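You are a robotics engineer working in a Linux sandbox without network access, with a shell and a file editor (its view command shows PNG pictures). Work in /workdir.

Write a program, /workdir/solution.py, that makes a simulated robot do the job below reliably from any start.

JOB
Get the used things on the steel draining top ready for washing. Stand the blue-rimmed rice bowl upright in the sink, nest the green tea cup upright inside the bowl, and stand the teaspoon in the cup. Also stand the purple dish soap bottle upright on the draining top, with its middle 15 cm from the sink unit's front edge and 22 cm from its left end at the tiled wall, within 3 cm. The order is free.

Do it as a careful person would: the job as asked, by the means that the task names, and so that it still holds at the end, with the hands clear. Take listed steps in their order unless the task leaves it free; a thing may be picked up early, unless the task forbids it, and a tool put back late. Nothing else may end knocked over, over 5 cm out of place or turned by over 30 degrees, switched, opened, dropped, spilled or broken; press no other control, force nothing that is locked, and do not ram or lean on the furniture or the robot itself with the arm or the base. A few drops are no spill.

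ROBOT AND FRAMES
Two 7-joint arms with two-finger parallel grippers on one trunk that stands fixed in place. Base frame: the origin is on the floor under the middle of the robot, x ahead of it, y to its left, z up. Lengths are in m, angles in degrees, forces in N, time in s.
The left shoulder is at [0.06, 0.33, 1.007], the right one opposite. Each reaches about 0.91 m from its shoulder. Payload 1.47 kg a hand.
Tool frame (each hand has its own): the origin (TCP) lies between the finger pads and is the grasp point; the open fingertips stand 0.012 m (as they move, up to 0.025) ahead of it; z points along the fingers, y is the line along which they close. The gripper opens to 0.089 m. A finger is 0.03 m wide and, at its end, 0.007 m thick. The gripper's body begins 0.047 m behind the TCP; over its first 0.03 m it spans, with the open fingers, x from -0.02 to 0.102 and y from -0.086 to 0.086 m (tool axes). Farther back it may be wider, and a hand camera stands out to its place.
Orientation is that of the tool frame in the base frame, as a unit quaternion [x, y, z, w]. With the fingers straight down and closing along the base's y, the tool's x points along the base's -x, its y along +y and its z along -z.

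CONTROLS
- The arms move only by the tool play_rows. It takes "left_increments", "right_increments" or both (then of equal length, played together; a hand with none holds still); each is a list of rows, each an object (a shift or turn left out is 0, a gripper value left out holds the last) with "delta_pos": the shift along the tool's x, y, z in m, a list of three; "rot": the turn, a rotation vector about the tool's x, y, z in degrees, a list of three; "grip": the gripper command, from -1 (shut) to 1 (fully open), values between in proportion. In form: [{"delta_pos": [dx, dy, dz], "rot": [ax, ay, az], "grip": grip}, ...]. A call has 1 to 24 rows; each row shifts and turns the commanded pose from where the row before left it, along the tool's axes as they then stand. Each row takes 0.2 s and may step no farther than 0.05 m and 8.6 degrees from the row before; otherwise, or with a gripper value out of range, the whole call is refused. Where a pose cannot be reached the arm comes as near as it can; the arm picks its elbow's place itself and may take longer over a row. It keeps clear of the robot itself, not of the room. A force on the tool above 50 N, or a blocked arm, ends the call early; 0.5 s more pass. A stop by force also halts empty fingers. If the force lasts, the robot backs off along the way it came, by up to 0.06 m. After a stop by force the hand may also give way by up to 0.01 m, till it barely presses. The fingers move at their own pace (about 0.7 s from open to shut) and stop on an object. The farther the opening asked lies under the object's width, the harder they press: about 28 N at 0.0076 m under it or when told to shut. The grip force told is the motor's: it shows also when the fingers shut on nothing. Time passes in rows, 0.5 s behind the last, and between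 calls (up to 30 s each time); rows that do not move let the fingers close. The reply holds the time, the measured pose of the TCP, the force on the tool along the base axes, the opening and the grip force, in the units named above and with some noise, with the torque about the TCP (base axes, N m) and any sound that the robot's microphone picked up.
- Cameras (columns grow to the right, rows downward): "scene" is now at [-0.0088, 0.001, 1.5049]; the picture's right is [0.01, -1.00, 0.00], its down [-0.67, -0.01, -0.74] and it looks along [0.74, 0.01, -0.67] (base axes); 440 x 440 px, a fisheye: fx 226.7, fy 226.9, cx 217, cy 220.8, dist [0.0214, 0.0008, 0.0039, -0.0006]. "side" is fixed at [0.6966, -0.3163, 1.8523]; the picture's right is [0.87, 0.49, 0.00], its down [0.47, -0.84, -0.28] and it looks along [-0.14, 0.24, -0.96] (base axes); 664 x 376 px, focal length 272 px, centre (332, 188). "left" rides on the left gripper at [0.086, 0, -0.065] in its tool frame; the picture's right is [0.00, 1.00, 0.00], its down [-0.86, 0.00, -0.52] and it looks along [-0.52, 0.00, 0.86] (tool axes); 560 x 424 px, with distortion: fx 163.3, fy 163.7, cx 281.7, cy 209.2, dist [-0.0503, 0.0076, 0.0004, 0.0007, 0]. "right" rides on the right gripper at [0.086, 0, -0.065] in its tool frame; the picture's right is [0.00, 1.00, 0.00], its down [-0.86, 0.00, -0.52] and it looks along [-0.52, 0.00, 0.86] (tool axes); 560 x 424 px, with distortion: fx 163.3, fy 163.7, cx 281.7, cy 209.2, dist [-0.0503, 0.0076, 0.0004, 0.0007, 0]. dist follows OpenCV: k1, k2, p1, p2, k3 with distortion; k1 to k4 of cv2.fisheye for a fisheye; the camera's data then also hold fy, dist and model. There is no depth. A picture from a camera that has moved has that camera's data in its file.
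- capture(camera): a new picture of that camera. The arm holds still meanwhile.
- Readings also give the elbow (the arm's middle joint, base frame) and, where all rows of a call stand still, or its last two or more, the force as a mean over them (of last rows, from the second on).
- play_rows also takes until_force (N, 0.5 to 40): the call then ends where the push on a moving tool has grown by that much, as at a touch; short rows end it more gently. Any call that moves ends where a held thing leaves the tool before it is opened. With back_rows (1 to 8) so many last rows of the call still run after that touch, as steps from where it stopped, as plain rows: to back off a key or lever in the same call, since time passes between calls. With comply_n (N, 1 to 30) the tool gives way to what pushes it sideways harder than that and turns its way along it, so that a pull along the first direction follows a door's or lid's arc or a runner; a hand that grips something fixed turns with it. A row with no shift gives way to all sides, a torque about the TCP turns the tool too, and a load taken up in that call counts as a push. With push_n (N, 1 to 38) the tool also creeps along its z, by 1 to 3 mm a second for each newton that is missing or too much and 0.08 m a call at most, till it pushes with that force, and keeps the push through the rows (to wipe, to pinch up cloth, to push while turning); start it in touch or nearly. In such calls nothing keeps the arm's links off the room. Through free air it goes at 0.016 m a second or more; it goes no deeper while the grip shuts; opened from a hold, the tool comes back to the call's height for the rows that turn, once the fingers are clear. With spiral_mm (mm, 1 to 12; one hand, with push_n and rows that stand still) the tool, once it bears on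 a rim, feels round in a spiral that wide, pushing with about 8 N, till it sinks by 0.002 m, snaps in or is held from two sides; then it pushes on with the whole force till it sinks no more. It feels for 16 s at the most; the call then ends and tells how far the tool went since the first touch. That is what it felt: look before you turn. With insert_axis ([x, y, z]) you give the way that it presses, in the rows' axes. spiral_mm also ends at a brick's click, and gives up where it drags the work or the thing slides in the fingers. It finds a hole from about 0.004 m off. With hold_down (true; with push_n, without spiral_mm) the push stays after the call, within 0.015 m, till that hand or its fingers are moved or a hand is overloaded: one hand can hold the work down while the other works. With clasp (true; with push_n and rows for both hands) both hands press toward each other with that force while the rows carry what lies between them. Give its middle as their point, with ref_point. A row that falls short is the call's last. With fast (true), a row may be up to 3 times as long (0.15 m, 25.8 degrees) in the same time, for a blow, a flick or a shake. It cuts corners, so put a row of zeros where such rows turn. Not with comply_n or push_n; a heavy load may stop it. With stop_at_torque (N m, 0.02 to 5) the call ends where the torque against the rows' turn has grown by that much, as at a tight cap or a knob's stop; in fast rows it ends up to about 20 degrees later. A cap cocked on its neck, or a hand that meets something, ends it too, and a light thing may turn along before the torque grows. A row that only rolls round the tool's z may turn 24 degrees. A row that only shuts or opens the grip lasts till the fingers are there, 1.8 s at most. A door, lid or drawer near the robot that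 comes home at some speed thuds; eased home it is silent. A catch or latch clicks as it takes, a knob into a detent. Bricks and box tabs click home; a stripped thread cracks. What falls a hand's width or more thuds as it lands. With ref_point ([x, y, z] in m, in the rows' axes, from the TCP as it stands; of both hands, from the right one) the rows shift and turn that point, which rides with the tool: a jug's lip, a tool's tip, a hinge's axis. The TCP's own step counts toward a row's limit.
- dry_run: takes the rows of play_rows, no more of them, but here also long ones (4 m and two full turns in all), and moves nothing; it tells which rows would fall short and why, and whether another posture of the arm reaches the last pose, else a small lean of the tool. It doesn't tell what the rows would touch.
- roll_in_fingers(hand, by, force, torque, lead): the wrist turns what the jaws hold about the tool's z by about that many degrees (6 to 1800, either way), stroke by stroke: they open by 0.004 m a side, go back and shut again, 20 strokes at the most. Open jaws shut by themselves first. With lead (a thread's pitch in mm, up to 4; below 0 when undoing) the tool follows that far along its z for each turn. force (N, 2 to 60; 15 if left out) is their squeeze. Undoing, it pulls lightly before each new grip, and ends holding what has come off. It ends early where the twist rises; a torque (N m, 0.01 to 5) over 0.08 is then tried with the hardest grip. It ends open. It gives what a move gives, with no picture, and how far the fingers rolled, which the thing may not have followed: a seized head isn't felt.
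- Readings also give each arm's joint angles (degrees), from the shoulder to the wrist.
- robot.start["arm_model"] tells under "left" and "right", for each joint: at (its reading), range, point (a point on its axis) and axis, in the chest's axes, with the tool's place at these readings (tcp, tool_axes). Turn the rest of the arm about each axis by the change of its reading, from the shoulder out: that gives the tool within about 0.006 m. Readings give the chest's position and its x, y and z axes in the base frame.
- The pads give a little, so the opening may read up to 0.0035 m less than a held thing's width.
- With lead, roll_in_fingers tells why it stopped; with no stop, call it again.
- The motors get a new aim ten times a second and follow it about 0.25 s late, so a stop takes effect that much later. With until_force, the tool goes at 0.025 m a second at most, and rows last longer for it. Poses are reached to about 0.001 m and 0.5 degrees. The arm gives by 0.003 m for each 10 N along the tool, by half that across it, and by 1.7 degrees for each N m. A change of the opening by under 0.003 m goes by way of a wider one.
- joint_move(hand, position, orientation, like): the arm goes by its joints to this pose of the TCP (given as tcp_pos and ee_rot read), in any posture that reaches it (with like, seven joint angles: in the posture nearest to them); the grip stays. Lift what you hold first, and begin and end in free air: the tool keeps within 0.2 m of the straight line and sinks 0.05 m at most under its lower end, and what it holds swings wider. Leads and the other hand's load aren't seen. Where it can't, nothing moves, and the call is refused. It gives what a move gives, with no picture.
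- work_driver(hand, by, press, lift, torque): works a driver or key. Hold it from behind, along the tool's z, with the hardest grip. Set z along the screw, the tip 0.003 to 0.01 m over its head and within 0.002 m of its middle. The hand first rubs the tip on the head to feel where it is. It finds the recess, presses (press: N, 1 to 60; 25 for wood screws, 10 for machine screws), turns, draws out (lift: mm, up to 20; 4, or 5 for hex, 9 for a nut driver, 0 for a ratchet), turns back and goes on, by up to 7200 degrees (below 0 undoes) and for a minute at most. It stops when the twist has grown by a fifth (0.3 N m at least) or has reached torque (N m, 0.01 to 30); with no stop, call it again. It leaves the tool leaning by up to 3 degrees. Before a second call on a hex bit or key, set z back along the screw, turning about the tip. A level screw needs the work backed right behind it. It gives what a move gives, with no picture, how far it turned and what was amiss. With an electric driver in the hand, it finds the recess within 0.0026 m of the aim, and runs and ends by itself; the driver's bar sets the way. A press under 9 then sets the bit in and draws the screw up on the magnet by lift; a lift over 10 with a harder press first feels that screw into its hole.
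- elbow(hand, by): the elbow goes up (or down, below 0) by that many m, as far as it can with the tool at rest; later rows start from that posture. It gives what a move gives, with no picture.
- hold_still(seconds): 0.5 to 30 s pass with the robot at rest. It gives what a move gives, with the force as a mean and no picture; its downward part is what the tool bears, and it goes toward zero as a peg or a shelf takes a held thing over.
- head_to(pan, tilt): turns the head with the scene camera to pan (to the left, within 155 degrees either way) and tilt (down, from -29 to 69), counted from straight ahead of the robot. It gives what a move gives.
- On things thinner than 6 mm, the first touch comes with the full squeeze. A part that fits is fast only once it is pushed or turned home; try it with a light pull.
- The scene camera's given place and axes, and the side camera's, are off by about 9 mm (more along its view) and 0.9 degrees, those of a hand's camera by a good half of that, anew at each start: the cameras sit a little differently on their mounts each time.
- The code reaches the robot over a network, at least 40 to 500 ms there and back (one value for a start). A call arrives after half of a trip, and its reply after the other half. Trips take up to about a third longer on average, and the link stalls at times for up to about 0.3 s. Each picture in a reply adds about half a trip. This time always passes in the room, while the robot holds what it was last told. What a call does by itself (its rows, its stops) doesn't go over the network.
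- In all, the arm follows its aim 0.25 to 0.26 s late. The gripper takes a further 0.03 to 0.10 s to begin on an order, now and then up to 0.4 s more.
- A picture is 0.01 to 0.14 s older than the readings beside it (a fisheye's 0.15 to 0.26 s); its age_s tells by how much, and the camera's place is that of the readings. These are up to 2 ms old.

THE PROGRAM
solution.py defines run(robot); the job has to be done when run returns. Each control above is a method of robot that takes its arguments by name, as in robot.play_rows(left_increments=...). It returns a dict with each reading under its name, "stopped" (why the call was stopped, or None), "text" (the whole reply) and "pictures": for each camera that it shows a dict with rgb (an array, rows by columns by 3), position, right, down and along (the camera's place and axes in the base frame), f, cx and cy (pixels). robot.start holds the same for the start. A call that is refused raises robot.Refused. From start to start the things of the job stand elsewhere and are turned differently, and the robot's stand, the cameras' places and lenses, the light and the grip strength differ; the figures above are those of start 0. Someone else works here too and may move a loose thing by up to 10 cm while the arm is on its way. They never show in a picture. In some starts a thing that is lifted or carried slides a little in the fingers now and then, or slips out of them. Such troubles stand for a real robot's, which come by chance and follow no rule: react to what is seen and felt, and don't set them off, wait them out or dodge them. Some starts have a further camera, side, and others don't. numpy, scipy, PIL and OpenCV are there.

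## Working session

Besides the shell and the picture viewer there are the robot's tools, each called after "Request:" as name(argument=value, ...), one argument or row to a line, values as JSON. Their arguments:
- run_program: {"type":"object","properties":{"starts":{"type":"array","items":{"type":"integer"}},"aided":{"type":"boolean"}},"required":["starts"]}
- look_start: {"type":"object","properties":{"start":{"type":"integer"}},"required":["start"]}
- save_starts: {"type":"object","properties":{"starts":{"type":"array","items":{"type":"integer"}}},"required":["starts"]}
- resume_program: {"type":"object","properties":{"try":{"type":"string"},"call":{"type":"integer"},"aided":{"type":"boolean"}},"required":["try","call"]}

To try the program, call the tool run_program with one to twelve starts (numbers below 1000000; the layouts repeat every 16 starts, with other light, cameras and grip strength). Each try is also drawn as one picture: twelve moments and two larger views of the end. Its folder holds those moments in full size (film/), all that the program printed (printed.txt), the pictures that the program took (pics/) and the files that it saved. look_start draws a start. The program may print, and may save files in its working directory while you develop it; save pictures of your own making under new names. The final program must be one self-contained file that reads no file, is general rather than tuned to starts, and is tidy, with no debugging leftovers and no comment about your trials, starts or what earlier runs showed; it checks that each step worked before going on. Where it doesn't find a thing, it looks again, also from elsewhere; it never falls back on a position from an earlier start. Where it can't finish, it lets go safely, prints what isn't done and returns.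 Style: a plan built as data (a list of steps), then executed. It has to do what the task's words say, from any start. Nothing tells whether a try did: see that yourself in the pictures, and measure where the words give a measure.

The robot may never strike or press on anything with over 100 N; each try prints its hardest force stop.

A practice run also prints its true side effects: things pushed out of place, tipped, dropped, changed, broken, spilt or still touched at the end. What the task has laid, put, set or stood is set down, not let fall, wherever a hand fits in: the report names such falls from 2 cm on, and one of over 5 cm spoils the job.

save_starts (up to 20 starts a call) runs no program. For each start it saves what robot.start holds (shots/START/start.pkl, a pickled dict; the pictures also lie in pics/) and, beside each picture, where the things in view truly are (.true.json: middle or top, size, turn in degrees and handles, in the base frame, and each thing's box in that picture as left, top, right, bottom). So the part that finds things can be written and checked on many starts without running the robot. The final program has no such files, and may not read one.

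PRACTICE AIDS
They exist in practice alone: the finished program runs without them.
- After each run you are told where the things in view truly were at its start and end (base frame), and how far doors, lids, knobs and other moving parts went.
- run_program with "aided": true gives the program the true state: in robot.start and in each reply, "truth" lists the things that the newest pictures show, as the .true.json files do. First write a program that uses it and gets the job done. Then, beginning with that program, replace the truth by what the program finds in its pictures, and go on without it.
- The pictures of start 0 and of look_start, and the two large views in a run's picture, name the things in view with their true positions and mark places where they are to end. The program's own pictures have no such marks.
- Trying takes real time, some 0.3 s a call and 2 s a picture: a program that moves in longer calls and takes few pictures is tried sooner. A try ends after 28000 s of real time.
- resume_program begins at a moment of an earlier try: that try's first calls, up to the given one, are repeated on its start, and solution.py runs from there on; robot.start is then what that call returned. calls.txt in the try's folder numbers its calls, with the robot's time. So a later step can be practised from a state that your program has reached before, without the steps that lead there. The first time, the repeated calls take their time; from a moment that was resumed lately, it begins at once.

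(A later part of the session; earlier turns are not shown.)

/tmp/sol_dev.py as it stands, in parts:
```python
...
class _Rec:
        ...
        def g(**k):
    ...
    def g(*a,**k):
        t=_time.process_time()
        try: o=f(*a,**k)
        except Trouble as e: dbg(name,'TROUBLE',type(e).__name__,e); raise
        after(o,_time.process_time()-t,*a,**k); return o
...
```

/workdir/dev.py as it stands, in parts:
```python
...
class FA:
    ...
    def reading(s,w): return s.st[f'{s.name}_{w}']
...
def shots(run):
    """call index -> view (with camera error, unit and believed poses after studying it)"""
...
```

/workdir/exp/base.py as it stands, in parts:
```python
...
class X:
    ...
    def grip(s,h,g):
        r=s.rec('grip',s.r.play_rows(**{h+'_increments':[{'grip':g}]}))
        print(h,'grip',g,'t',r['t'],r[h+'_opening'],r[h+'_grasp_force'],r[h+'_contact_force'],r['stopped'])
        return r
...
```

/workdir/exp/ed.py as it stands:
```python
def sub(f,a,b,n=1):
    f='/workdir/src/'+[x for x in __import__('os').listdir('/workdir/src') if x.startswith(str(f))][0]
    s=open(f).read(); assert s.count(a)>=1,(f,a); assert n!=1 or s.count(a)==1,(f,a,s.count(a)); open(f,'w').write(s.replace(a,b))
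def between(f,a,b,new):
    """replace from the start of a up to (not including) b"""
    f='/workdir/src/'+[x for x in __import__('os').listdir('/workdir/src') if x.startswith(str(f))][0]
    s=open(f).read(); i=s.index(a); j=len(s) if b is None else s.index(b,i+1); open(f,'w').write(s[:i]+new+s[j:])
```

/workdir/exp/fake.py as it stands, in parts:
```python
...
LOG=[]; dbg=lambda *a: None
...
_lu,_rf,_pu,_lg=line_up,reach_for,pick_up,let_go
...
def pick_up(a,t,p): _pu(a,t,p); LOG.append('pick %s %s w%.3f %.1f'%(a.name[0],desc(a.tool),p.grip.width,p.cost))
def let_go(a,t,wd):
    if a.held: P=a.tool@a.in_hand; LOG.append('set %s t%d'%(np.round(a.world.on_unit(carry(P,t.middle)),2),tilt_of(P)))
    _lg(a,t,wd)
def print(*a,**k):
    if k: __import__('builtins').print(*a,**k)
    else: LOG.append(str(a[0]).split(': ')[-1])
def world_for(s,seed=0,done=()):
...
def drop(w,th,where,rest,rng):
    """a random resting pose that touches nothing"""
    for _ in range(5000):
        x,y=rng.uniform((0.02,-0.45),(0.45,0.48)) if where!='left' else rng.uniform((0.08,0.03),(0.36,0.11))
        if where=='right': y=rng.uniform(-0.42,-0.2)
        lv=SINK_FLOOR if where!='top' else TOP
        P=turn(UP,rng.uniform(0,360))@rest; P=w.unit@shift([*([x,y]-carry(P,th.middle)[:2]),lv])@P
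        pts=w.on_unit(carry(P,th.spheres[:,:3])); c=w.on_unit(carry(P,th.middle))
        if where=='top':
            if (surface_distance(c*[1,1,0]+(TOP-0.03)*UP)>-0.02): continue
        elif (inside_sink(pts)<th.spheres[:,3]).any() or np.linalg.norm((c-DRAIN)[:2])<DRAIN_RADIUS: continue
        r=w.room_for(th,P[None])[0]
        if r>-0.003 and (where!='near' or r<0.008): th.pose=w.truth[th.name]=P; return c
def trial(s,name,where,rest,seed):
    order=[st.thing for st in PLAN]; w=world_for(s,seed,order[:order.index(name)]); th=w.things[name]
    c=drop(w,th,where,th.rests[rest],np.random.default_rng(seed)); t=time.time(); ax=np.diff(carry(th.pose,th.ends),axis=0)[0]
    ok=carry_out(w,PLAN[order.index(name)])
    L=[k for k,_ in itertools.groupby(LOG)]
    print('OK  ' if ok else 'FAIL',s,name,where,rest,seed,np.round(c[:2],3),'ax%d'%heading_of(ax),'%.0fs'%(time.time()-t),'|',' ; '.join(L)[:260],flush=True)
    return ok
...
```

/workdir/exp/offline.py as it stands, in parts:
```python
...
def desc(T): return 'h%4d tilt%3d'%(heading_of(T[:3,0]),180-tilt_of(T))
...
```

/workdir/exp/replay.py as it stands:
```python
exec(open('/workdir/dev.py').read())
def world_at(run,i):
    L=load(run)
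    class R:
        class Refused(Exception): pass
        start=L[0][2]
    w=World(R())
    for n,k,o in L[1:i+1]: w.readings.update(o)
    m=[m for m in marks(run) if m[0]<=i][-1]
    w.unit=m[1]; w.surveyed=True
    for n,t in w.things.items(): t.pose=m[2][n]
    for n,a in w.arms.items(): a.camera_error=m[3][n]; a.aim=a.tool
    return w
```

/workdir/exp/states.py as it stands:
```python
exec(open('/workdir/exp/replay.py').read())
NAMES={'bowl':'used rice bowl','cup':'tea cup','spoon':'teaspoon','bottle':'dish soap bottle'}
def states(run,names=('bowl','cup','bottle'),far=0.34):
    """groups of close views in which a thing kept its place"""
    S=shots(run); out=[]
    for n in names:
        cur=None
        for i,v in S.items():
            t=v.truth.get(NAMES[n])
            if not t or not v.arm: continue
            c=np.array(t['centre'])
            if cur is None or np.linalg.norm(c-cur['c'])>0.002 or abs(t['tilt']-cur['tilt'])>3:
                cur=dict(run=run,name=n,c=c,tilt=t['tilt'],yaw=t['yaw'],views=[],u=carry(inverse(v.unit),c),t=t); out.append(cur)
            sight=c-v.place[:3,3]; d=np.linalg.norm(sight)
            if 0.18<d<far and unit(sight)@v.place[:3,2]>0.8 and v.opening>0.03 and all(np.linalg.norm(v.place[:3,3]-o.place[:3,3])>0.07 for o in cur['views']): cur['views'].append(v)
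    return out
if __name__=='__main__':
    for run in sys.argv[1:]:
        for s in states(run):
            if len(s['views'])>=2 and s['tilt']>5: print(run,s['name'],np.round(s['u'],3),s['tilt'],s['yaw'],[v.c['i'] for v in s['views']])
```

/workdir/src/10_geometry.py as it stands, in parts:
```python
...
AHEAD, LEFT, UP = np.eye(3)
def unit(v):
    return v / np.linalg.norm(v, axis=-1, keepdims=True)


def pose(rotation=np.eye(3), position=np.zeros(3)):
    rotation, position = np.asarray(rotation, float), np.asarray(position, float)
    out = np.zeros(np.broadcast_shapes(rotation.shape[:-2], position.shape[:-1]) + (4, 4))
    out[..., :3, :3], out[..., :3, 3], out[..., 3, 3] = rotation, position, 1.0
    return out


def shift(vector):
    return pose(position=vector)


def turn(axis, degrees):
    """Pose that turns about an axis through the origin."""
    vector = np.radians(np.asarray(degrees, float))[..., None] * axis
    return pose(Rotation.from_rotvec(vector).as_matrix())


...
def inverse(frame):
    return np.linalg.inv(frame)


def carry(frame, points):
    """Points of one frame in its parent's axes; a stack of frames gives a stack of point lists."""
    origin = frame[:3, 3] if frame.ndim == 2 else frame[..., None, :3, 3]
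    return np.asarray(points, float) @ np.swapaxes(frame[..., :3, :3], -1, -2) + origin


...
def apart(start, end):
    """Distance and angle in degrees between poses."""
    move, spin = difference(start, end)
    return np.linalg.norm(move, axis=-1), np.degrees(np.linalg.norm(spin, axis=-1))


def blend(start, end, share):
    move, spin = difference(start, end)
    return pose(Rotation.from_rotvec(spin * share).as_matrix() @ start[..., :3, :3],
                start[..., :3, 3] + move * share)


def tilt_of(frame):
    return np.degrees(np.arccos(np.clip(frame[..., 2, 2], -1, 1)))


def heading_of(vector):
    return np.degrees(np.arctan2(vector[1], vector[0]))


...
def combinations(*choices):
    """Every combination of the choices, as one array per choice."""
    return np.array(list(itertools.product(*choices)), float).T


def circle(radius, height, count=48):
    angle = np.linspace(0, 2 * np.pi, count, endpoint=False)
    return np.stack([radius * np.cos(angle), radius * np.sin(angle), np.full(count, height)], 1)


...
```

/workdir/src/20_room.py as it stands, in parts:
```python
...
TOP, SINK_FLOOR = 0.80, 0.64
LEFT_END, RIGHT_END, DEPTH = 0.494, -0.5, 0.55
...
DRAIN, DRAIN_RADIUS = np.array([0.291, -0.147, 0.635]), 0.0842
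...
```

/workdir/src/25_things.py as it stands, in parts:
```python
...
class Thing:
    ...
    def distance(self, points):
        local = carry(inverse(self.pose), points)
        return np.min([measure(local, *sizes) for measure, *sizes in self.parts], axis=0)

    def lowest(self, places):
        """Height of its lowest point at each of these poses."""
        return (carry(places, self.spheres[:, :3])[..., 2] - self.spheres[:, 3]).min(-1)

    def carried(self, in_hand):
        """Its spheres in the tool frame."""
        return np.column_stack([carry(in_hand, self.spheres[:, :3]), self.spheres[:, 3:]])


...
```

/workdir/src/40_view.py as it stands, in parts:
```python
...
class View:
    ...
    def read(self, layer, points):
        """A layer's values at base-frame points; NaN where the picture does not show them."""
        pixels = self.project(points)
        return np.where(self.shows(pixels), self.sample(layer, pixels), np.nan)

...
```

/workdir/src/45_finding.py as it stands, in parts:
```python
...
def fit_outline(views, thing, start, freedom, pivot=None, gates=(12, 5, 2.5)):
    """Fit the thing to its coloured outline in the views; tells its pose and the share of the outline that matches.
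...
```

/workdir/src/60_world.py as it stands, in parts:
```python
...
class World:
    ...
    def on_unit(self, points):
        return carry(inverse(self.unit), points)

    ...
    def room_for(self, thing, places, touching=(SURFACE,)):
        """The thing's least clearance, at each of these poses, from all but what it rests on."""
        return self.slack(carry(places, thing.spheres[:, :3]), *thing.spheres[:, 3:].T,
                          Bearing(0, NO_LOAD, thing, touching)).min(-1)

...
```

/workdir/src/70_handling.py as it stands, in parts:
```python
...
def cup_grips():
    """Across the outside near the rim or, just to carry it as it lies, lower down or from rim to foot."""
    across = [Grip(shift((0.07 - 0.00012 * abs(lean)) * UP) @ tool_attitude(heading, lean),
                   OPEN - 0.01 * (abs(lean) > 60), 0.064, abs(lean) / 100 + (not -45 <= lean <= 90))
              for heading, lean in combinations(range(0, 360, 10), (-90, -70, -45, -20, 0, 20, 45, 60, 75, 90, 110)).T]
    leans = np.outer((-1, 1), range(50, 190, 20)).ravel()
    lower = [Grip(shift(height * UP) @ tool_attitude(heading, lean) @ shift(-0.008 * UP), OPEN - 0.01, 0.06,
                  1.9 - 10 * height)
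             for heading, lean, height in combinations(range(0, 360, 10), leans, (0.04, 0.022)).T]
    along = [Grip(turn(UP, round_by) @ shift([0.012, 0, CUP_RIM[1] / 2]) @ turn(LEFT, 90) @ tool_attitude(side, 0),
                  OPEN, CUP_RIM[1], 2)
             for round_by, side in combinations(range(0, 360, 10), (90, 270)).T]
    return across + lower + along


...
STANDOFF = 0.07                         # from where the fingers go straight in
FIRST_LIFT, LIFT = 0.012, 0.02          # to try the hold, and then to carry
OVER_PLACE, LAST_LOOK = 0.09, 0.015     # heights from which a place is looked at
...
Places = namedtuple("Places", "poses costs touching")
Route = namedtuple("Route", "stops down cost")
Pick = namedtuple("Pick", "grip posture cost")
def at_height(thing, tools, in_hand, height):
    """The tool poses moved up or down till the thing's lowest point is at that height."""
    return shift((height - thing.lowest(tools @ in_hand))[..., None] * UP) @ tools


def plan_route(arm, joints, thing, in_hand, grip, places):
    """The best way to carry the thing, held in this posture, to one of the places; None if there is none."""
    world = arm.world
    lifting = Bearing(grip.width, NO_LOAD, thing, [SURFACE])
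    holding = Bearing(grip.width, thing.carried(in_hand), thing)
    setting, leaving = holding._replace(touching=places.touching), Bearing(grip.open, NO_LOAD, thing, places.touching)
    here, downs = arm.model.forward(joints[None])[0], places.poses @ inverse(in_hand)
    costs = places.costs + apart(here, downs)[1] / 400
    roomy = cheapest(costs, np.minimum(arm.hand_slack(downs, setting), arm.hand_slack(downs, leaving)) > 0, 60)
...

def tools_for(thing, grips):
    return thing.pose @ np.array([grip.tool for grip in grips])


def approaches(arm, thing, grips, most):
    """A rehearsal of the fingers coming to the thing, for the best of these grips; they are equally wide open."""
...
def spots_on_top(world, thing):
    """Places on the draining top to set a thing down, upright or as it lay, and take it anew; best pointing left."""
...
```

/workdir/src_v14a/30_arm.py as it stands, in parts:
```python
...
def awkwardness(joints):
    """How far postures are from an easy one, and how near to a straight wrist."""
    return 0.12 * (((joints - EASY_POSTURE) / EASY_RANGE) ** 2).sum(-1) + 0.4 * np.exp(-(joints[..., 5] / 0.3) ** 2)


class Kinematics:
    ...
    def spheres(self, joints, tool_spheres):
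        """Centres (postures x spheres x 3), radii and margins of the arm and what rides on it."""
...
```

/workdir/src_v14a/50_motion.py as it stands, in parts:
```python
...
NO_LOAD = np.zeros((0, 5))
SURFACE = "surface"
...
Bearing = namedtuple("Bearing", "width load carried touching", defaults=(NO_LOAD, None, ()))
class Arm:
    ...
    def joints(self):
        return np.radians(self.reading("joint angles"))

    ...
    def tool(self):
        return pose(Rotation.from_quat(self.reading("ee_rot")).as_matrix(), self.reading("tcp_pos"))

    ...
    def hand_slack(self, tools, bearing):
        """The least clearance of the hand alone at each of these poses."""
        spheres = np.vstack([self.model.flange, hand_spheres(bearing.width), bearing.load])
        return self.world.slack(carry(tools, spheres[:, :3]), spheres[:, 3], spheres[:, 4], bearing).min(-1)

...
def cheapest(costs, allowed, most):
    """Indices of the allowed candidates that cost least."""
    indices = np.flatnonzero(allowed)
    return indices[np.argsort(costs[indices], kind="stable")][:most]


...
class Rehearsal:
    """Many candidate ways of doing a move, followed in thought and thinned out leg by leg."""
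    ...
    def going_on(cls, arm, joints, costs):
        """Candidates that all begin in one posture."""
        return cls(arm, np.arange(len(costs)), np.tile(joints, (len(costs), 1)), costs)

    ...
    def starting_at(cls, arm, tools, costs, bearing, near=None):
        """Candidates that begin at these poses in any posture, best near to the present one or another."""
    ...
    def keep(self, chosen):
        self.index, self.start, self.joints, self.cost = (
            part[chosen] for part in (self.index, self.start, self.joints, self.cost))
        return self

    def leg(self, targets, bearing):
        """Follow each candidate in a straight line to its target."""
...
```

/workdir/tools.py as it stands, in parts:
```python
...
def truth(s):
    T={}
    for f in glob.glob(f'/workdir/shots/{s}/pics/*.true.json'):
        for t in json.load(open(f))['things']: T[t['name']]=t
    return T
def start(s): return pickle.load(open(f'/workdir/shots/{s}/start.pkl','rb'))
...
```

```bash
cd /workdir; cat > /tmp/t4.py <<'EOF'
exec(open('/workdir/exp/states.py').read().split("if __name__")[0])
MID={'bowl':.0305,'cup':.039,'bottle':.0945}
def old(view, thing, start, slides):
    across = view.tool[:3, 1]
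    level = unit(np.cross(across, UP))
    pads, fits = pose(np.transpose([level, across, np.cross(level, across)]), view.tool[:3, 3]), []
    for slide, swing in itertools.product(slides, (0, -15, 15)):
        guess = pads @ shift(-slide * UP) @ turn(LEFT, swing) @ inverse(pads) @ start
        found, match = fit_outline([view], thing, guess, thing.play, pads)
        fits.append((found, match - 4 * slide - np.arccos(min(found[:3, 2] @ start[:3, 2], 1))))
        if fits[-1][1] > 0.85: break
    return max(fits, key=lambda fit: fit[1])
n=0
for run in sys.argv[1:]:
    for i,v in shots(run).items():
        if not v.arm or v.arm.reading('grasp_force')<5 or v.opening<0.003: continue
        for name in MID:
            P=v.poses[name]; t=v.truth.get(NAMES[name])
            if P is None or not t or np.linalg.norm(carry(P,TH[name].middle)-v.tool[:3,3])>0.075 or np.linalg.norm(t['centre']-v.tool[:3,3])>0.11: continue
            if abs(v.opening-{'bowl':.005,'cup':.06,'bottle':.048}[name])>{'bowl':.003,'cup':.006,'bottle':.013}[name]: continue
            n+=1
            e=lambda Q: int(1000*np.linalg.norm(carry(Q,[0,0,MID[name]])-t['centre']))
            a,b=old(v,TH[name],P,(0,.012)),old(v,TH[name],P,(0,.012,.024,.036))
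            if a[1]!=b[1] or e(P)>8: print(run,i,name,'start',e(P),'old %d %.2f'%(e(a[0]),a[1]),'new %d %.2f'%(e(b[0]),b[1]),'tilt',t['tilt'],int(tilt_of(b[0])))
print(n)
EOF
(python /tmp/t4.py 22_33 22_36 22_37 22_39 22_45 22_46 22_49 22_50 22_51 22_52 22_53 22_54 > /tmp/a.txt & python /tmp/t4.py 24_6 24_1 24_5 24_8 24_22 20_37 > /tmp/b.txt; wait); cat /tmp/a.txt /tmp/b.txt
```

```text
93
24_6 269 bottle start 33 old 33 0.39 new 4 0.86 tilt 6 1
24_6 274 bottle start 33 old 33 0.39 new 3 0.90 tilt 6 0
24_6 278 bottle start 33 old 33 0.39 new 4 0.83 tilt 5 0
24_6 282 bottle start 33 old 33 0.39 new 4 0.86 tilt 5 0
24_1 221 bottle start 9 old 11 0.85 new 11 0.85 tilt 90 97
24_1 228 bottle start 9 old 10 0.86 new 10 0.86 tilt 83 90
24_5 130 cup start 25 old 10 0.41 new 6 0.63 tilt 51 84
24_5 137 cup start 25 old 9 0.26 new 9 0.26 tilt 39 22
24_5 142 cup start 26 old 26 0.00 new 26 0.00 tilt 39 0
24_5 146 cup start 25 old 11 0.18 new 11 0.18 tilt 38 17
24_5 151 cup start 26 old 4 0.22 new 4 0.22 tilt 39 4
24_5 155 cup start 25 old 8 0.34 new 8 0.34 tilt 39 5
24_5 160 cup start 26 old 30 0.00 new 35 0.00 tilt 39 0
24_5 165 cup start 26 old 8 0.32 new 8 0.32 tilt 39 3
24_5 170 cup start 25 old 28 0.03 new 28 0.03 tilt 39 10
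24_5 174 cup start 25 old 5 0.49 new 5 0.49 tilt 39 1
24_5 179 cup start 26 old 29 0.01 new 29 0.01 tilt 38 9
24_5 184 cup start 25 old 3 0.33 new 3 0.33 tilt 38 35
24_5 189 cup start 25 old 29 0.01 new 29 0.01 tilt 37 9
24_5 197 cup start 24 old 4 0.44 new 4 0.44 tilt 35 1
24_5 202 cup start 25 old 7 0.42 new 7 0.42 tilt 35 33
24_5 205 cup start 24 old 3 0.36 new 3 0.36 tilt 35 34
67
```

```bash
cd /workdir; python - <<'EOF'
s=open('exp/fake.py').read()
s=s.replace("def let_go(a,t,wd):","def let_go(a,t,wd,upset):").replace("_lg(a,t,wd)","_lg(a,t,wd,upset)")
s=s.replace('''    """a random resting pose that touches nothing"""
''','''    """a random resting pose that touches nothing"""
    while where=='drain':
        tilt=rng.uniform(45,145); off=rng.uniform(0.01,0.035); h=rng.uniform(0,360)
        R=turn(UP,h)@turn(AHEAD,tilt); ax=unit(R[:3,2]*[1,1,0])*np.sign(90-tilt)
        c=DRAIN*[1,1,0]+off*ax+rng.uniform(0.644,0.654)*UP
        P=w.unit@shift(c)@R@shift(-th.middle)
        if w.bowl.distance(carry(P,th.spheres[:,:3])).min()>0.003: th.pose=w.truth[th.name]=P; LOG.append('tilt %d'%tilt); return c
''')
open('exp/fake.py','w').write(s)
EOF
(python exp/fake.py cup drain 1 0 10 > /tmp/a.txt 2>&1 & python exp/fake.py cup drain 1 10 20 > /tmp/b.txt 2>&1; wait); cat /tmp/a.txt /tmp/b.txt | cut -c1-330
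```

```text
Still running in the background as job /tmp/bash_jobs.1000/6bfb0219b240 (pid 10825).
```

```bash
cat /tmp/a.txt /tmp/b.txt | cut -c1-330
```

```text
FAIL 0 cup drain 1 0 [ 0.287 -0.131] ax-75 123s | tilt 108 ; no clear way to take the cup
FAIL 1 cup drain 1 1 [ 0.264 -0.126] ax-38 145s | tilt 96 ; no clear way to take the cup
FAIL 2 cup drain 1 2 [ 0.275 -0.154] ax-156 12s | tilt 71 ; no clear way to take the cup
OK   3 cup drain 1 3 [ 0.276 -0.152] ax-161 13s | tilt 53 ; pick l h   4 tilt 17 w0.064 5.5 ; set [ 0.17 -0.1   0.69] t0
FAIL 4 cup drain 1 4 [ 0.294 -0.124] ax-98 52s | tilt 139 ; no clear way to take the cup
FAIL 5 cup drain 1 5 [ 0.294 -0.177] ax95 211s | tilt 125 ; no clear way to take the cup
FAIL 10 cup drain 1 10 [ 0.304 -0.14 ] ax-151 242s | tilt 140 ; no clear way to take the cup
FAIL 11 cup drain 1 11 [ 0.278 -0.129] ax126 13s | tilt 57 ; no clear way to take the cup
FAIL 12 cup drain 1 12 [ 0.322 -0.16 ] ax-21 282s | tilt 70 ; no clear way to take the cup
```

```bash
cd /workdir; kill -- -$(cat /tmp/bash_jobs.1000/6bfb0219b240/pid); cat > /tmp/t5.py <<'EOF'
exec(open('/workdir/exp/fake.py').read().split("if __name__")[0])
P=__import__('builtins').print
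for seed in map(int,sys.argv[1:]):
    w=world_for(seed%16,seed,['bowl']); th=w.cup; c=drop(w,th,'drain',None,np.random.default_rng(seed)); P(seed,np.round(c,3),LOG[-1],'ax',int(heading_of(th.pose[:3,2])))
    for arm in w.arms.values():
        G=cup_grips()
        for width in {g.open for g in G}:
            grips=[g for g in G if g.open==width]; tools=tools_for(th,grips)
            b=Bearing(width,touching=[SURFACE,'cup']); sl=np.where(tools[:,2,2]<0,arm.hand_slack(tools,b),-1)
            sl2=arm.hand_slack(tools@shift(-STANDOFF*UP),Bearing(width))
            ways=approaches(arm,th,grips,90); n=len(ways.index)
            ways.leg(shift(FIRST_LIFT*UP)@tools,Bearing(grips[0].width,NO_LOAD,th,[SURFACE]))
            r=[plan_route(arm,x.end,th,grips[x.index].in_hand,grips[x.index],spots_on_top(w,th)) is not None for x in list(ways)[:4]]
            P('  ',arm.name,width,'hand ok',(sl>0).sum(),'+standoff',((sl>0)&(sl2>0.004)).sum(),'ways',n,len(ways.index),'routes',r,[desc(t) for t in tools[np.argsort(-np.minimum(sl,sl2))[:3]]],np.round(np.sort(np.minimum(sl,sl2))[-1],4))
EOF
(python /tmp/t5.py 0 1 2 4 > /tmp/a.txt 2>&1 & python /tmp/t5.py 5 10 11 12 > /tmp/b.txt 2>&1; wait); cat /tmp/a.txt /tmp/b.txt | cut -c1-230
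```

```text
Traceback (most recent call last):
  File "/tmp/t5.py", line 1, in <module>
    exec(open('/workdir/exp/fake.py').read().split("if __name__")[0])
    ~~~~^^^^^^^^^^^^^^^^^^^^^^^^^^^^^^^^^^^^^^^^^^^^^^^^^^^^^^^^^^^^^
  File "<string>", line 2
    exec(open('/workdir/exp/offline.py').read().split("
                                                      ^
SyntaxError: unterminated string literal (detected at line 2)
Traceback (most recent call last):
  File "/tmp/t5.py", line 1, in <module>
    exec(open('/workdir/exp/fake.py').read().split("if __name__")[0])
    ~~~~^^^^^^^^^^^^^^^^^^^^^^^^^^^^^^^^^^^^^^^^^^^^^^^^^^^^^^^^^^^^^
  File "<string>", line 2
    exec(open('/workdir/exp/offline.py').read().split("
                                                      ^
SyntaxError: unterminated string literal (detected at line 2)
```

```bash
cd /workdir; sed -i "1s/.*/exec(open('\/workdir\/exp\/fake.py').read().rsplit('if __name__',1)[0])/" /tmp/t5.py
(python /tmp/t5.py 0 1 2 4 > /tmp/a.txt 2>&1 & python /tmp/t5.py 5 10 11 12 > /tmp/b.txt 2>&1; wait); cat /tmp/a.txt /tmp/b.txt | cut -c1-230
```

```text
0 [ 0.287 -0.131  0.644] tilt 108 ax -75
   left 0.079 hand ok 8 +standoff 4 ways 0 0 routes [] ['h 109 tilt 39', 'h 109 tilt 39', 'h -75 tilt 21'] 0.0087
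   left 0.089 hand ok 5 +standoff 3 ways 0 0 routes [] ['h  11 tilt 21', 'h   8 tilt 27', 'h  14 tilt 18'] 0.0157
   right 0.079 hand ok 8 +standoff 4 ways 56 56 routes [False, False, False, False] ['h 109 tilt 39', 'h 109 tilt 39', 'h -75 tilt 21'] 0.0087
   right 0.089 hand ok 5 +standoff 3 ways 81 81 routes [False, False, False, False] ['h  11 tilt 21', 'h   8 tilt 27', 'h  14 tilt 18'] 0.0157
1 [ 0.264 -0.126  0.653] tilt 96 ax -38
   left 0.079 hand ok 18 +standoff 6 ways 39 39 routes [False, False, False, False] ['h 141 tilt 20', 'h -38 tilt 20', 'h -31 tilt 23'] 0.0115
   left 0.089 hand ok 1 +standoff 0 ways 0 0 routes [] ['h-122 tilt 40', 'h  55 tilt 30', 'h-124 tilt 30'] -0.0088
   right 0.079 hand ok 18 +standoff 6 ways 48 48 routes [False, False, False, False] ['h 141 tilt 20', 'h -38 tilt 20', 'h -31 tilt 23'] 0.0115
   right 0.089 hand ok 1 +standoff 0 ways 0 0 routes [] ['h-122 tilt 40', 'h  55 tilt 30', 'h-124 tilt 30'] -0.0088
2 [ 0.275 -0.154  0.645] tilt 71 ax -156
   left 0.079 hand ok 0 +standoff 0 ways 0 0 routes [] ['h  16 tilt 22', 'h-163 tilt 22', 'h  19 tilt  9'] -0.0045
   left 0.089 hand ok 1 +standoff 1 ways 0 0 routes [] ['h -56 tilt 34', 'h 123 tilt 34', 'h -51 tilt 43'] 0.0014
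   right 0.079 hand ok 0 +standoff 0 ways 0 0 routes [] ['h  16 tilt 22', 'h-163 tilt 22', 'h  19 tilt  9'] -0.0045
   right 0.089 hand ok 1 +standoff 1 ways 0 0 routes [] ['h -56 tilt 34', 'h 123 tilt 34', 'h -51 tilt 43'] 0.0014
4 [ 0.294 -0.124  0.645] tilt 139 ax -98
   left 0.079 hand ok 31 +standoff 19 ways 92 92 routes [False, False, False, False] ['h-131 tilt 32', 'h  48 tilt 32', 'h  81 tilt 50'] 0.0149
   left 0.089 hand ok 0 +standoff 0 ways 0 0 routes [] ['h 171 tilt 49', 'h  -8 tilt 49', 'h 179 tilt 50'] -0.0196
   right 0.079 hand ok 31 +standoff 19 ways 19 19 routes [False, False, False, False] ['h-131 tilt 32', 'h  48 tilt 32', 'h  81 tilt 50'] 0.0149
   right 0.089 hand ok 0 +standoff 0 ways 0 0 routes [] ['h 171 tilt 49', 'h  -8 tilt 49', 'h 179 tilt 50'] -0.0196
5 [ 0.294 -0.177  0.647] tilt 125 ax 95
   left 0.079 hand ok 23 +standoff 17 ways 32 32 routes [False, False, False, False] ['h 114 tilt 27', 'h -65 tilt 27', 'h 104 tilt 25'] 0.0181
   left 0.089 hand ok 1 +standoff 1 ways 200 200 routes [False, False, False, False] ['h   5 tilt 35', 'h  11 tilt 36', 'h   0 tilt 36'] 0.0112
   right 0.079 hand ok 23 +standoff 17 ways 79 79 routes [False, False, False, False] ['h 114 tilt 27', 'h -65 tilt 27', 'h -75 tilt 25'] 0.0181
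   right 0.089 hand ok 1 +standoff 1 ways 34 34 routes [False, False, False, False] ['h   5 tilt 35', 'h  11 tilt 36', 'h   0 tilt 36'] 0.0112
10 [ 0.304 -0.14   0.645] tilt 140 ax -151
   left 0.079 hand ok 24 +standoff 19 ways 36 36 routes [False, False, False, False] ['h  43 tilt 43', 'h  36 tilt 34', 'h  39 tilt 38'] 0.0156
   left 0.089 hand ok 0 +standoff 0 ways 0 0 routes [] ['h 118 tilt 50', 'h -61 tilt 50', 'h 125 tilt 51'] -0.0214
   right 0.079 hand ok 24 +standoff 19 ways 83 83 routes [False, False, False, False] ['h  43 tilt 43', 'h  36 tilt 34', 'h  39 tilt 38'] 0.0156
   right 0.089 hand ok 0 +standoff 0 ways 0 0 routes [] ['h 118 tilt 50', 'h -61 tilt 50', 'h 125 tilt 51'] -0.0214
11 [ 0.278 -0.129  0.644] tilt 57 ax 126
   left 0.079 hand ok 8 +standoff 0 ways 0 0 routes [] ['h 123 tilt 19', 'h 123 tilt 15', 'h -56 tilt 15'] 0.0009
   left 0.089 hand ok 0 +standoff 0 ways 0 0 routes [] ['h 121 tilt  8', 'h -46 tilt 15', 'h -39 tilt 20'] -0.0076
   right 0.079 hand ok 8 +standoff 0 ways 0 0 routes [] ['h 123 tilt 19', 'h -56 tilt 15', 'h 123 tilt 15'] 0.0009
   right 0.089 hand ok 0 +standoff 0 ways 0 0 routes [] ['h 121 tilt  8', 'h -46 tilt 15', 'h -39 tilt 20'] -0.0076
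12 [ 0.322 -0.16   0.646] tilt 70 ax -21
   left 0.079 hand ok 7 +standoff 7 ways 151 146 routes [False, False, False, False] ['h -21 tilt 22', 'h -21 tilt 22', 'h -21 tilt 19'] 0.0162
   left 0.089 hand ok 6 +standoff 5 ways 52 52 routes [False, False, False, False] ['h-127 tilt 43', 'h  84 tilt 43', 'h  90 tilt 52'] 0.0157
   right 0.079 hand ok 7 +standoff 7 ways 110 109 routes [False, False, False, False] ['h -21 tilt 22', 'h -21 tilt 22', 'h -21 tilt 19'] 0.0162
   right 0.089 hand ok 6 +standoff 5 ways 26 26 routes [False, False, False, False] ['h-127 tilt 43', 'h  84 tilt 43', 'h  90 tilt 52'] 0.0157
```

```bash
cd /workdir; cat > /tmp/e4.py <<'EOF'
exec(open('/workdir/exp/ed.py').read())
between(70,'def plan_route(','def tools_for(','''def lifts(arm, joints, thing, in_hand, grip):
    """Ways to lift the held thing off its ground and on to a few heights, clear of walls and of what hangs above it."""
    world, lifting = arm.world, Bearing(grip.width, NO_LOAD, thing, [SURFACE])
    here = arm.model.forward(joints[None])[0]
    low = max(thing.lowest(here @ in_hand), SINK_FLOOR)
    middle = world.on_unit(carry(here @ in_hand, thing.middle))
    off_walls = np.clip(middle, (0, RIGHT_END + 0.06, 0), (0.43, LEFT_END - 0.08, 2)) - middle
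    dodges = np.vstack([0 * UP, circle(0.08, 0, 12), circle(0.16, 0, 12)])
    aside = shift((off_walls + dodges) @ world.unit[:3, :3].T) @ here
    raised = np.broadcast_to(at_height(thing, here, in_hand, low + LIFT), aside.shape)
    for height in [low + LIFT, low + OVER_PLACE] + [TOP + LIFT, TOP + OVER_PLACE] * int(low < TOP - OVER_PLACE):
        lifted = at_height(thing, aside, in_hand, height)
        room = [world.room_for(thing, blend(raised, lifted, share) @ in_hand) for share in np.linspace(0, 1, 9)]
        clear = np.flatnonzero((np.min(room, 0) >= np.minimum(room[0], 0)) | ~dodges.any(1))
        ways = Rehearsal.going_on(arm, joints, 15 * np.linalg.norm(dodges, axis=1)).keep(clear)
        for way in itertools.islice(ways.leg(raised, lifting).leg(lifted, lifting), 1):
            yield Lift(raised[0], lifted[way.index], height, way.end, way.cost + 4 * (height - low))


def plan_route(arm, joints, thing, in_hand, grip, places):
    """The best way to carry the thing, held in this posture, to one of the places; None if there is none."""
    world, holding = arm.world, Bearing(grip.width, thing.carried(in_hand), thing)
    setting, leaving = holding._replace(touching=places.touching), Bearing(grip.open, NO_LOAD, thing, places.touching)
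    here, downs = arm.model.forward(joints[None])[0], places.poses @ inverse(in_hand)
    costs = places.costs + apart(here, downs)[1] / 400
    roomy = cheapest(costs, np.minimum(arm.hand_slack(downs, setting), arm.hand_slack(downs, leaving)) > 0, 60)
    reachable = Rehearsal.starting_at(arm, downs[roomy], costs[roomy], setting, joints).index
    usable = list(dict.fromkeys(roomy[reachable]))[:12]
    ways_up = usable and list(lifts(arm, joints, thing, in_hand, grip))
    if not ways_up:
        return None
    twists = (0, -80, 80) if apart(here, downs[usable])[1].max() > 120 else (0,)
    choice, way_up, detour, twist = combinations(usable, range(len(ways_up)), (0, 1), twists).astype(int)
    raised, lifted, height, postures, lift_costs = (np.array(part)[way_up] for part in zip(*ways_up))
    downs, costs = downs[choice], costs[choice] + lift_costs + 0.1 * detour + np.abs(twist) / 400
    over = at_height(thing, downs, in_hand, np.maximum(height, thing.lowest(downs @ in_hand) + LIFT))
    via = blend(lifted, over, 0.3)
    via[twist != 0, :3, :3] = (turn(UP, twist) @ lifted)[twist != 0, :3, :3]
    forward = np.minimum(0.17 - world.on_unit(via[:, :3, 3])[:, 0], 0) * detour
    via = at_height(thing, shift(forward[:, None] * world.unit[:3, 0]) @ via, in_hand, height)
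    rehearsal = Rehearsal.going_on(arm, postures, costs).leg(via, holding).leg(over, holding)
    rehearsal.leg(downs, setting).leg(downs @ shift(-STANDOFF * UP), leaving)
    routes = (Route([raised[k], lifted[k], via[k], over[k]], downs[k], cost + awkwardness(end))
              for k, _, end, cost in rehearsal)
    return min(routes, key=lambda route: route.cost, default=None)


''')
sub(70,'''Route = namedtuple(''','''Lift = namedtuple("Lift", "raised lifted height posture cost")
Route = namedtuple(''')
sub(50,'''        """Candidates that all begin in one posture."""
        return cls(arm, np.arange(len(costs)), np.tile(joints, (len(costs), 1)), costs)''','''        """Candidates that begin in one given posture, or each in its own."""
        return cls(arm, np.arange(len(costs)), np.broadcast_to(joints, (len(costs), 7)), costs)''')
EOF
python /tmp/e4.py; (python /tmp/t5.py 0 1 4 > /tmp/a.txt 2>&1 & python /tmp/t5.py 5 10 12 > /tmp/b.txt 2>&1; wait); cat /tmp/a.txt /tmp/b.txt | cut -c1-100
```

```text
0 [ 0.287 -0.131  0.644] tilt 108 ax -75
   left 0.079 hand ok 8 +standoff 4 ways 0 0 routes [] ['h 109 tilt 39', 'h 109 tilt 39', 'h -75 til
   left 0.089 hand ok 5 +standoff 3 ways 0 0 routes [] ['h  11 tilt 21', 'h   8 tilt 27', 'h  14 til
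   right 0.079 hand ok 8 +standoff 4 ways 56 56 routes [True, True, True, True] ['h 109 tilt 39', 'h
   right 0.089 hand ok 5 +standoff 3 ways 81 81 routes [True, True, True, True] ['h  11 tilt 21', 'h
1 [ 0.264 -0.126  0.653] tilt 96 ax -38
   left 0.079 hand ok 18 +standoff 6 ways 39 39 routes [True, True, True, True] ['h 141 tilt 20', 'h
   left 0.089 hand ok 1 +standoff 0 ways 0 0 routes [] ['h-122 tilt 40', 'h  55 tilt 30', 'h-124 til
   right 0.079 hand ok 18 +standoff 6 ways 48 48 routes [True, True, True, True] ['h 141 tilt 20', '
   right 0.089 hand ok 1 +standoff 0 ways 0 0 routes [] ['h-122 tilt 40', 'h  55 tilt 30', 'h-124 ti
4 [ 0.294 -0.124  0.645] tilt 139 ax -98
   left 0.079 hand ok 31 +standoff 19 ways 92 92 routes [False, False, False, False] ['h-131 tilt 32
   left 0.089 hand ok 0 +standoff 0 ways 0 0 routes [] ['h 171 tilt 49', 'h  -8 tilt 49', 'h 179 til
   right 0.079 hand ok 31 +standoff 19 ways 19 19 routes [False, False, True, True] ['h-131 tilt 32'
   right 0.089 hand ok 0 +standoff 0 ways 0 0 routes [] ['h 171 tilt 49', 'h  -8 tilt 49', 'h 179 ti
5 [ 0.294 -0.177  0.647] tilt 125 ax 95
   left 0.079 hand ok 23 +standoff 17 ways 32 32 routes [True, True, True, True] ['h 114 tilt 27', '
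   left 0.089 hand ok 1 +standoff 1 ways 200 200 routes [False, False, False, False] ['h   5 tilt 35
   right 0.079 hand ok 23 +standoff 17 ways 79 79 routes [True, True, True, False] ['h 114 tilt 27',
   right 0.089 hand ok 1 +standoff 1 ways 34 34 routes [False, False, False, False] ['h   5 tilt 35'
10 [ 0.304 -0.14   0.645] tilt 140 ax -151
   left 0.079 hand ok 24 +standoff 19 ways 36 36 routes [False, False, False, False] ['h  43 tilt 43
   left 0.089 hand ok 0 +standoff 0 ways 0 0 routes [] ['h 118 tilt 50', 'h -61 tilt 50', 'h 125 til
   right 0.079 hand ok 24 +standoff 19 ways 83 83 routes [False, False, False, False] ['h  43 tilt 4
   right 0.089 hand ok 0 +standoff 0 ways 0 0 routes [] ['h 118 tilt 50', 'h -61 tilt 50', 'h 125 ti
12 [ 0.322 -0.16   0.646] tilt 70 ax -21
   left 0.079 hand ok 7 +standoff 7 ways 151 146 routes [True, True, True, True] ['h -21 tilt 22', '
   left 0.089 hand ok 6 +standoff 5 ways 52 52 routes [True, True, True, True] ['h-127 tilt 43', 'h 
   right 0.079 hand ok 7 +standoff 7 ways 110 109 routes [True, True, True, True] ['h -21 tilt 22', 
   right 0.089 hand ok 6 +standoff 5 ways 26 26 routes [True, True, True, True] ['h-127 tilt 43', 'h
```

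```bash
cd /workdir; cat > /tmp/e5.py <<'EOF'
exec(open('/workdir/exp/ed.py').read())
sub(70,'range(50, 190, 20)','range(50, 140, 20)')
sub(70,'''                  1.9 - 10 * height)''','''                  1.9 - 10 * height + abs(abs(lean) - 90) / 150)''')
EOF
python /tmp/e5.py; sed -i 's/^def trial(s,name,where,rest,seed):/MOST_TRIES=4\ndef trial(s,name,where,rest,seed):/' exp/fake.py
(timeout 560 python exp/fake.py cup drain 1 0 10 > /tmp/a.txt 2>&1 & timeout 560 python exp/fake.py cup drain 1 10 20 > /tmp/b.txt 2>&1; wait); cat /tmp/a.txt /tmp/b.txt | cut -c1-260
```

```text
OK   0 cup drain 1 0 [ 0.287 -0.131] ax-75 48s | tilt 108 ; pick r h 109 tilt 39 w0.060 9.4 ; set [0.15 0.25 0.83] t87 ; pick l h -24 tilt 23 w0.064 3.0 ; set [0.15 0.25 0.84] t0 ; pick l h  49 tilt  0 w0.064 1.4 ; set [ 0.17 -0.1   0.69] t0
OK   1 cup drain 1 1 [ 0.264 -0.126] ax-38 31s | tilt 96 ; pick l h -41 tilt 16 w0.064 10.1 ; set [0.15 0.25 0.83] t88 ; pick l h   2 tilt 16 w0.064 3.0 ; set [0.15 0.25 0.84] t0 ; pick l h  29 tilt  0 w0.064 1.4 ; set [ 0.17 -0.1   0.69] t0
FAIL 2 cup drain 1 2 [ 0.275 -0.154] ax-156 6s | tilt 71 ; no clear way to take the cup
OK   3 cup drain 1 3 [ 0.276 -0.152] ax-161 20s | tilt 53 ; pick l h-175 tilt 17 w0.064 5.5 ; set [ 0.17 -0.1   0.69] t0
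OK   4 cup drain 1 4 [ 0.294 -0.124] ax-98 18s | tilt 139 ; pick r h  81 tilt 50 w0.060 11.2 ; set [0.09 0.25 0.83] t87 ; pick l h-131 tilt 46 w0.064 3.3 ; set [ 0.17 -0.1   0.69] t0
OK   5 cup drain 1 5 [ 0.294 -0.177] ax95 85s | tilt 125 ; pick l h -77 tilt 23 w0.060 10.4 ; set [0.15 0.25 0.83] t88 ; pick l h  89 tilt 20 w0.064 4.1 ; set [0.15 0.25 0.84] t0 ; pick l h  79 tilt  0 w0.064 1.2 ; set [ 0.17 -0.1   0.69] t0
FAIL 6 cup drain 1 6 [ 0.277 -0.16 ] ax42 14s | tilt 98 ; no clear way to take the cup
OK   7 cup drain 1 7 [ 0.323 -0.142] ax-170 35s | tilt 107 ; pick l h   9 tilt 37 w0.060 12.1 ; set [0.09 0.31 0.83] t87 ; pick l h 140 tilt 43 w0.064 2.6 ; set [ 0.17 -0.1   0.69] t0
OK   8 cup drain 1 8 [ 0.322 -0.132] ax24 34s | tilt 77 ; pick l h  28 tilt 33 w0.060 10.8 ; set [0.15 0.25 0.83] t88 ; pick l h   2 tilt 16 w0.064 3.0 ; set [0.15 0.25 0.84] t0 ; pick l h  49 tilt  0 w0.064 1.4 ; set [ 0.17 -0.1   0.69] t0
OK   9 cup drain 1 9 [ 0.301 -0.161] ax127 80s | tilt 132 ; pick l h -45 tilt 27 w0.060 9.2 ; set [0.15 0.25 0.83] t88 ; pick l h   2 tilt 16 w0.064 3.0 ; set [0.15 0.25 0.84] t0 ; pick l h  49 tilt  0 w0.064 1.4 ; set [ 0.17 -0.1   0.69] t0
OK   10 cup drain 1 10 [ 0.304 -0.14 ] ax-151 52s | tilt 140 ; pick r h-147 tilt 31 w0.060 9.7 ; set [0.15 0.25 0.83] t87 ; pick l h   0 tilt 12 w0.064 3.1 ; set [0.15 0.25 0.84] t0 ; pick l h  79 tilt  0 w0.064 1.4 ; set [ 0.17 -0.1   0.69] t0
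FAIL 11 cup drain 1 11 [ 0.278 -0.129] ax126 5s | tilt 57 ; no clear way to take the cup
OK   12 cup drain 1 12 [ 0.322 -0.16 ] ax-21 52s | tilt 70 ; pick l h -21 tilt 22 w0.060 8.9 ; set [0.21 0.25 0.83] t87 ; pick l h   5 tilt 23 w0.064 3.0 ; set [0.15 0.25 0.84] t0 ; pick l h  39 tilt  0 w0.064 1.1 ; set [ 0.17 -0.1   0.69] t0
OK   13 cup drain 1 13 [ 0.32  -0.135] ax-158 42s | tilt 131 ; pick r h  21 tilt 42 w0.060 12.8 ; set [0.09 0.25 0.83] t87 ; pick l h-131 tilt 46 w0.064 3.8 ; set [ 0.17 -0.1   0.69] t0
OK   14 cup drain 1 14 [ 0.309 -0.153] ax162 83s | tilt 128 ; pick l h -17 tilt 42 w0.060 9.0 ; set [0.21 0.25 0.83] t87 ; pick l h -27 tilt 16 w0.064 3.1 ; set [0.15 0.25 0.84] t0 ; pick l h  59 tilt  0 w0.064 1.3 ; set [ 0.17 -0.1   0.69] t0
FAIL 15 cup drain 1 15 [ 0.266 -0.164] ax33 7s | tilt 114 ; no clear way to take the cup
OK   0 cup drain 1 16 [ 0.279 -0.13 ] ax-56 40s | tilt 101 ; pick r h -56 tilt 23 w0.060 8.9 ; set [0.15 0.25 0.83] t87 ; pick l h   5 tilt 23 w0.064 3.0 ; set [0.15 0.25 0.84] t0 ; pick l h  59 tilt  0 w0.064 1.4 ; set [ 0.17 -0.1   0.69] t0
OK   1 cup drain 1 17 [ 0.296 -0.16 ] ax110 73s | tilt 129 ; pick l h -62 tilt 25 w0.060 10.1 ; set [0.15 0.25 0.83] t88 ; pick l h  62 tilt 16 w0.064 3.2 ; set [0.15 0.25 0.84] t0 ; pick l h  59 tilt  0 w0.064 1.3 ; set [ 0.17 -0.1   0.69] t0
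OK   2 cup drain 1 18 [ 0.318 -0.142] ax11 52s | tilt 84 ; pick r h   7 tilt 26 w0.060 9.9 ; set [0.15 0.25 0.83] t87 ; pick l h   2 tilt 16 w0.064 3.4 ; set [0.09 0.25 0.84] t0 ; pick l h  49 tilt  0 w0.064 1.3 ; set [ 0.17 -0.1   0.69] t0
OK   3 cup drain 1 19 [ 0.324 -0.142] ax8 38s | tilt 87 ; pick l h   4 tilt 24 w0.060 11.2 ; set [0.21 0.25 0.83] t87 ; pick l h  59 tilt 20 w0.064 3.8 ; set [0.21 0.25 0.84] t0 ; pick l h  59 tilt  0 w0.064 1.1 ; set [ 0.17 -0.1   0.69] t0
```

```bash
cd /workdir; cat exp/offline.py | head -60; awk 'length>120{print FILENAME": "FNR}' src/*.py; ls runs | tail -2
```

```text
# offline planning check with true poses and a kinematic stand-in
exec(open('/workdir/dev.py').read())
NAMES={'bowl':'used rice bowl','cup':'tea cup','spoon':'teaspoon','bottle':'dish soap bottle'}
class R:
    class Refused(Exception): pass
    def __init__(s,n): s.start=start(n)
def setq(w,a,q):
    T=a.model.forward(q[None])[0]; w.readings.update({a.name+'_joint angles':np.degrees(q),a.name+'_tcp_pos':T[:3,3],a.name+'_ee_rot':Rotation.from_matrix(T[:3,:3]).as_quat()}); a.aim=T
def mk(s):
    w=World(R(s)); T=truth(s); w.unit=shift([T['sink bowl']['top'][0]-.245,0,0]); w.surveyed=True
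    for n,t in w.things.items(): t.pose=shift(T[NAMES[n]]['centre'][:2]+[.8])@turn(UP,T[NAMES[n]]['yaw'])
    for a in w.arms.values():
        def jm(q,a=a): setq(w,a,q); w.moves+=1; return True
        a.joint_move=jm
    w.moves=0
    return w
def desc(T): return 'h%4d tilt%3d'%(heading_of(T[:3,0]),180-tilt_of(T))
def sim(s,steps=PLAN):
    w=mk(s)
    for st in steps:
        th=w.things[st.thing]
        for k in range(5):
            t=time.time(); a=arms_for(w,th,0)[0]; park(w.other_arm(a)); P=st.places(w); plan=plan_pick(a,th,P); tag=''
            if plan.cost>AWKWARD:
                P2=spots_on_top(w,th); p2=plan_pick(a,th,P2); print(s,th.name,'direct %.2f aside %.2f'%(plan.cost,p2.cost))
                if p2.cost+1+k/3<plan.cost: P,plan,tag=P2,p2,'STAGED'
            if plan.cost>CRAMPED and th.lies_flat:
                G=presses(th); pr=approaches(a,th,G,60); tools=th.pose@np.array([g.tool for g in G]); done=False
                for mv in roomier_shifts(w,th):
                    for way in copy.copy(pr).leg(mv@tools,Bearing(0,NO_LOAD,th,[SURFACE])):
                        print(s,th.name,'DRAW',mv[:2,3],'cost %.2f %.2f'%(G[way.index].cost,way.cost),desc(tools[way.index]),'%.0fs'%(time.time()-t)); th.pose=mv@th.pose; done=True; break
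                    if done: break
                if done: continue
            if plan.grip is None: print(s,th.name,'NO PLAN %.0fs'%(time.time()-t)); th.pose=st.places(w).poses[0]; break
            g,q,_=plan; w.readings[a.name+'_opening']=g.open; w.moves=0; a.travel(q)
            c=Rehearsal.going_on(a,q,np.zeros(1)).leg((th.pose@g.tool)[None],Bearing(g.open,touching=[SURFACE,th.name])).leg((shift(FIRST_LIFT*UP)@th.pose@g.tool)[None],Bearing(g.width,NO_LOAD,th,[SURFACE])).best('x')
            r=plan_route(a,c.end,th,g.in_hand,g,P)
            print(s,th.name,tag,'grip %.2f w%.3f'%(g.cost,g.width),desc(th.pose@g.tool),'all %.2f'%plan.cost,np.degrees(c.end).round().astype(int).tolist(),'->',desc(r.down),'route %.2f lift %.2f'%(r.cost,r.stops[1][2,3]-(th.pose@g.tool)[2,3]),'jm',w.moves,'%.0fs'%(time.time()-t),flush=True)
            th.pose=r.down@g.in_hand
            re=Rehearsal.going_on(a,c.end,np.zeros(1))
            q=c.end
            for T in (*r.stops,r.down,r.down@shift(-STANDOFF*UP)):
                o=a.model.forward(q[None])[0]
                for u in np.linspace(0,1,20): q=a.model.approach(q[None],blend(o,T,u)[None])[0]
            setq(w,a,q)
            if not tag: break
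if __name__=='__main__':
    for s in map(int,sys.argv[1:]):
        try: sim(s)
        except Trouble as e: print(s,'TROUBLE',e)
024_start6
024_start8
```

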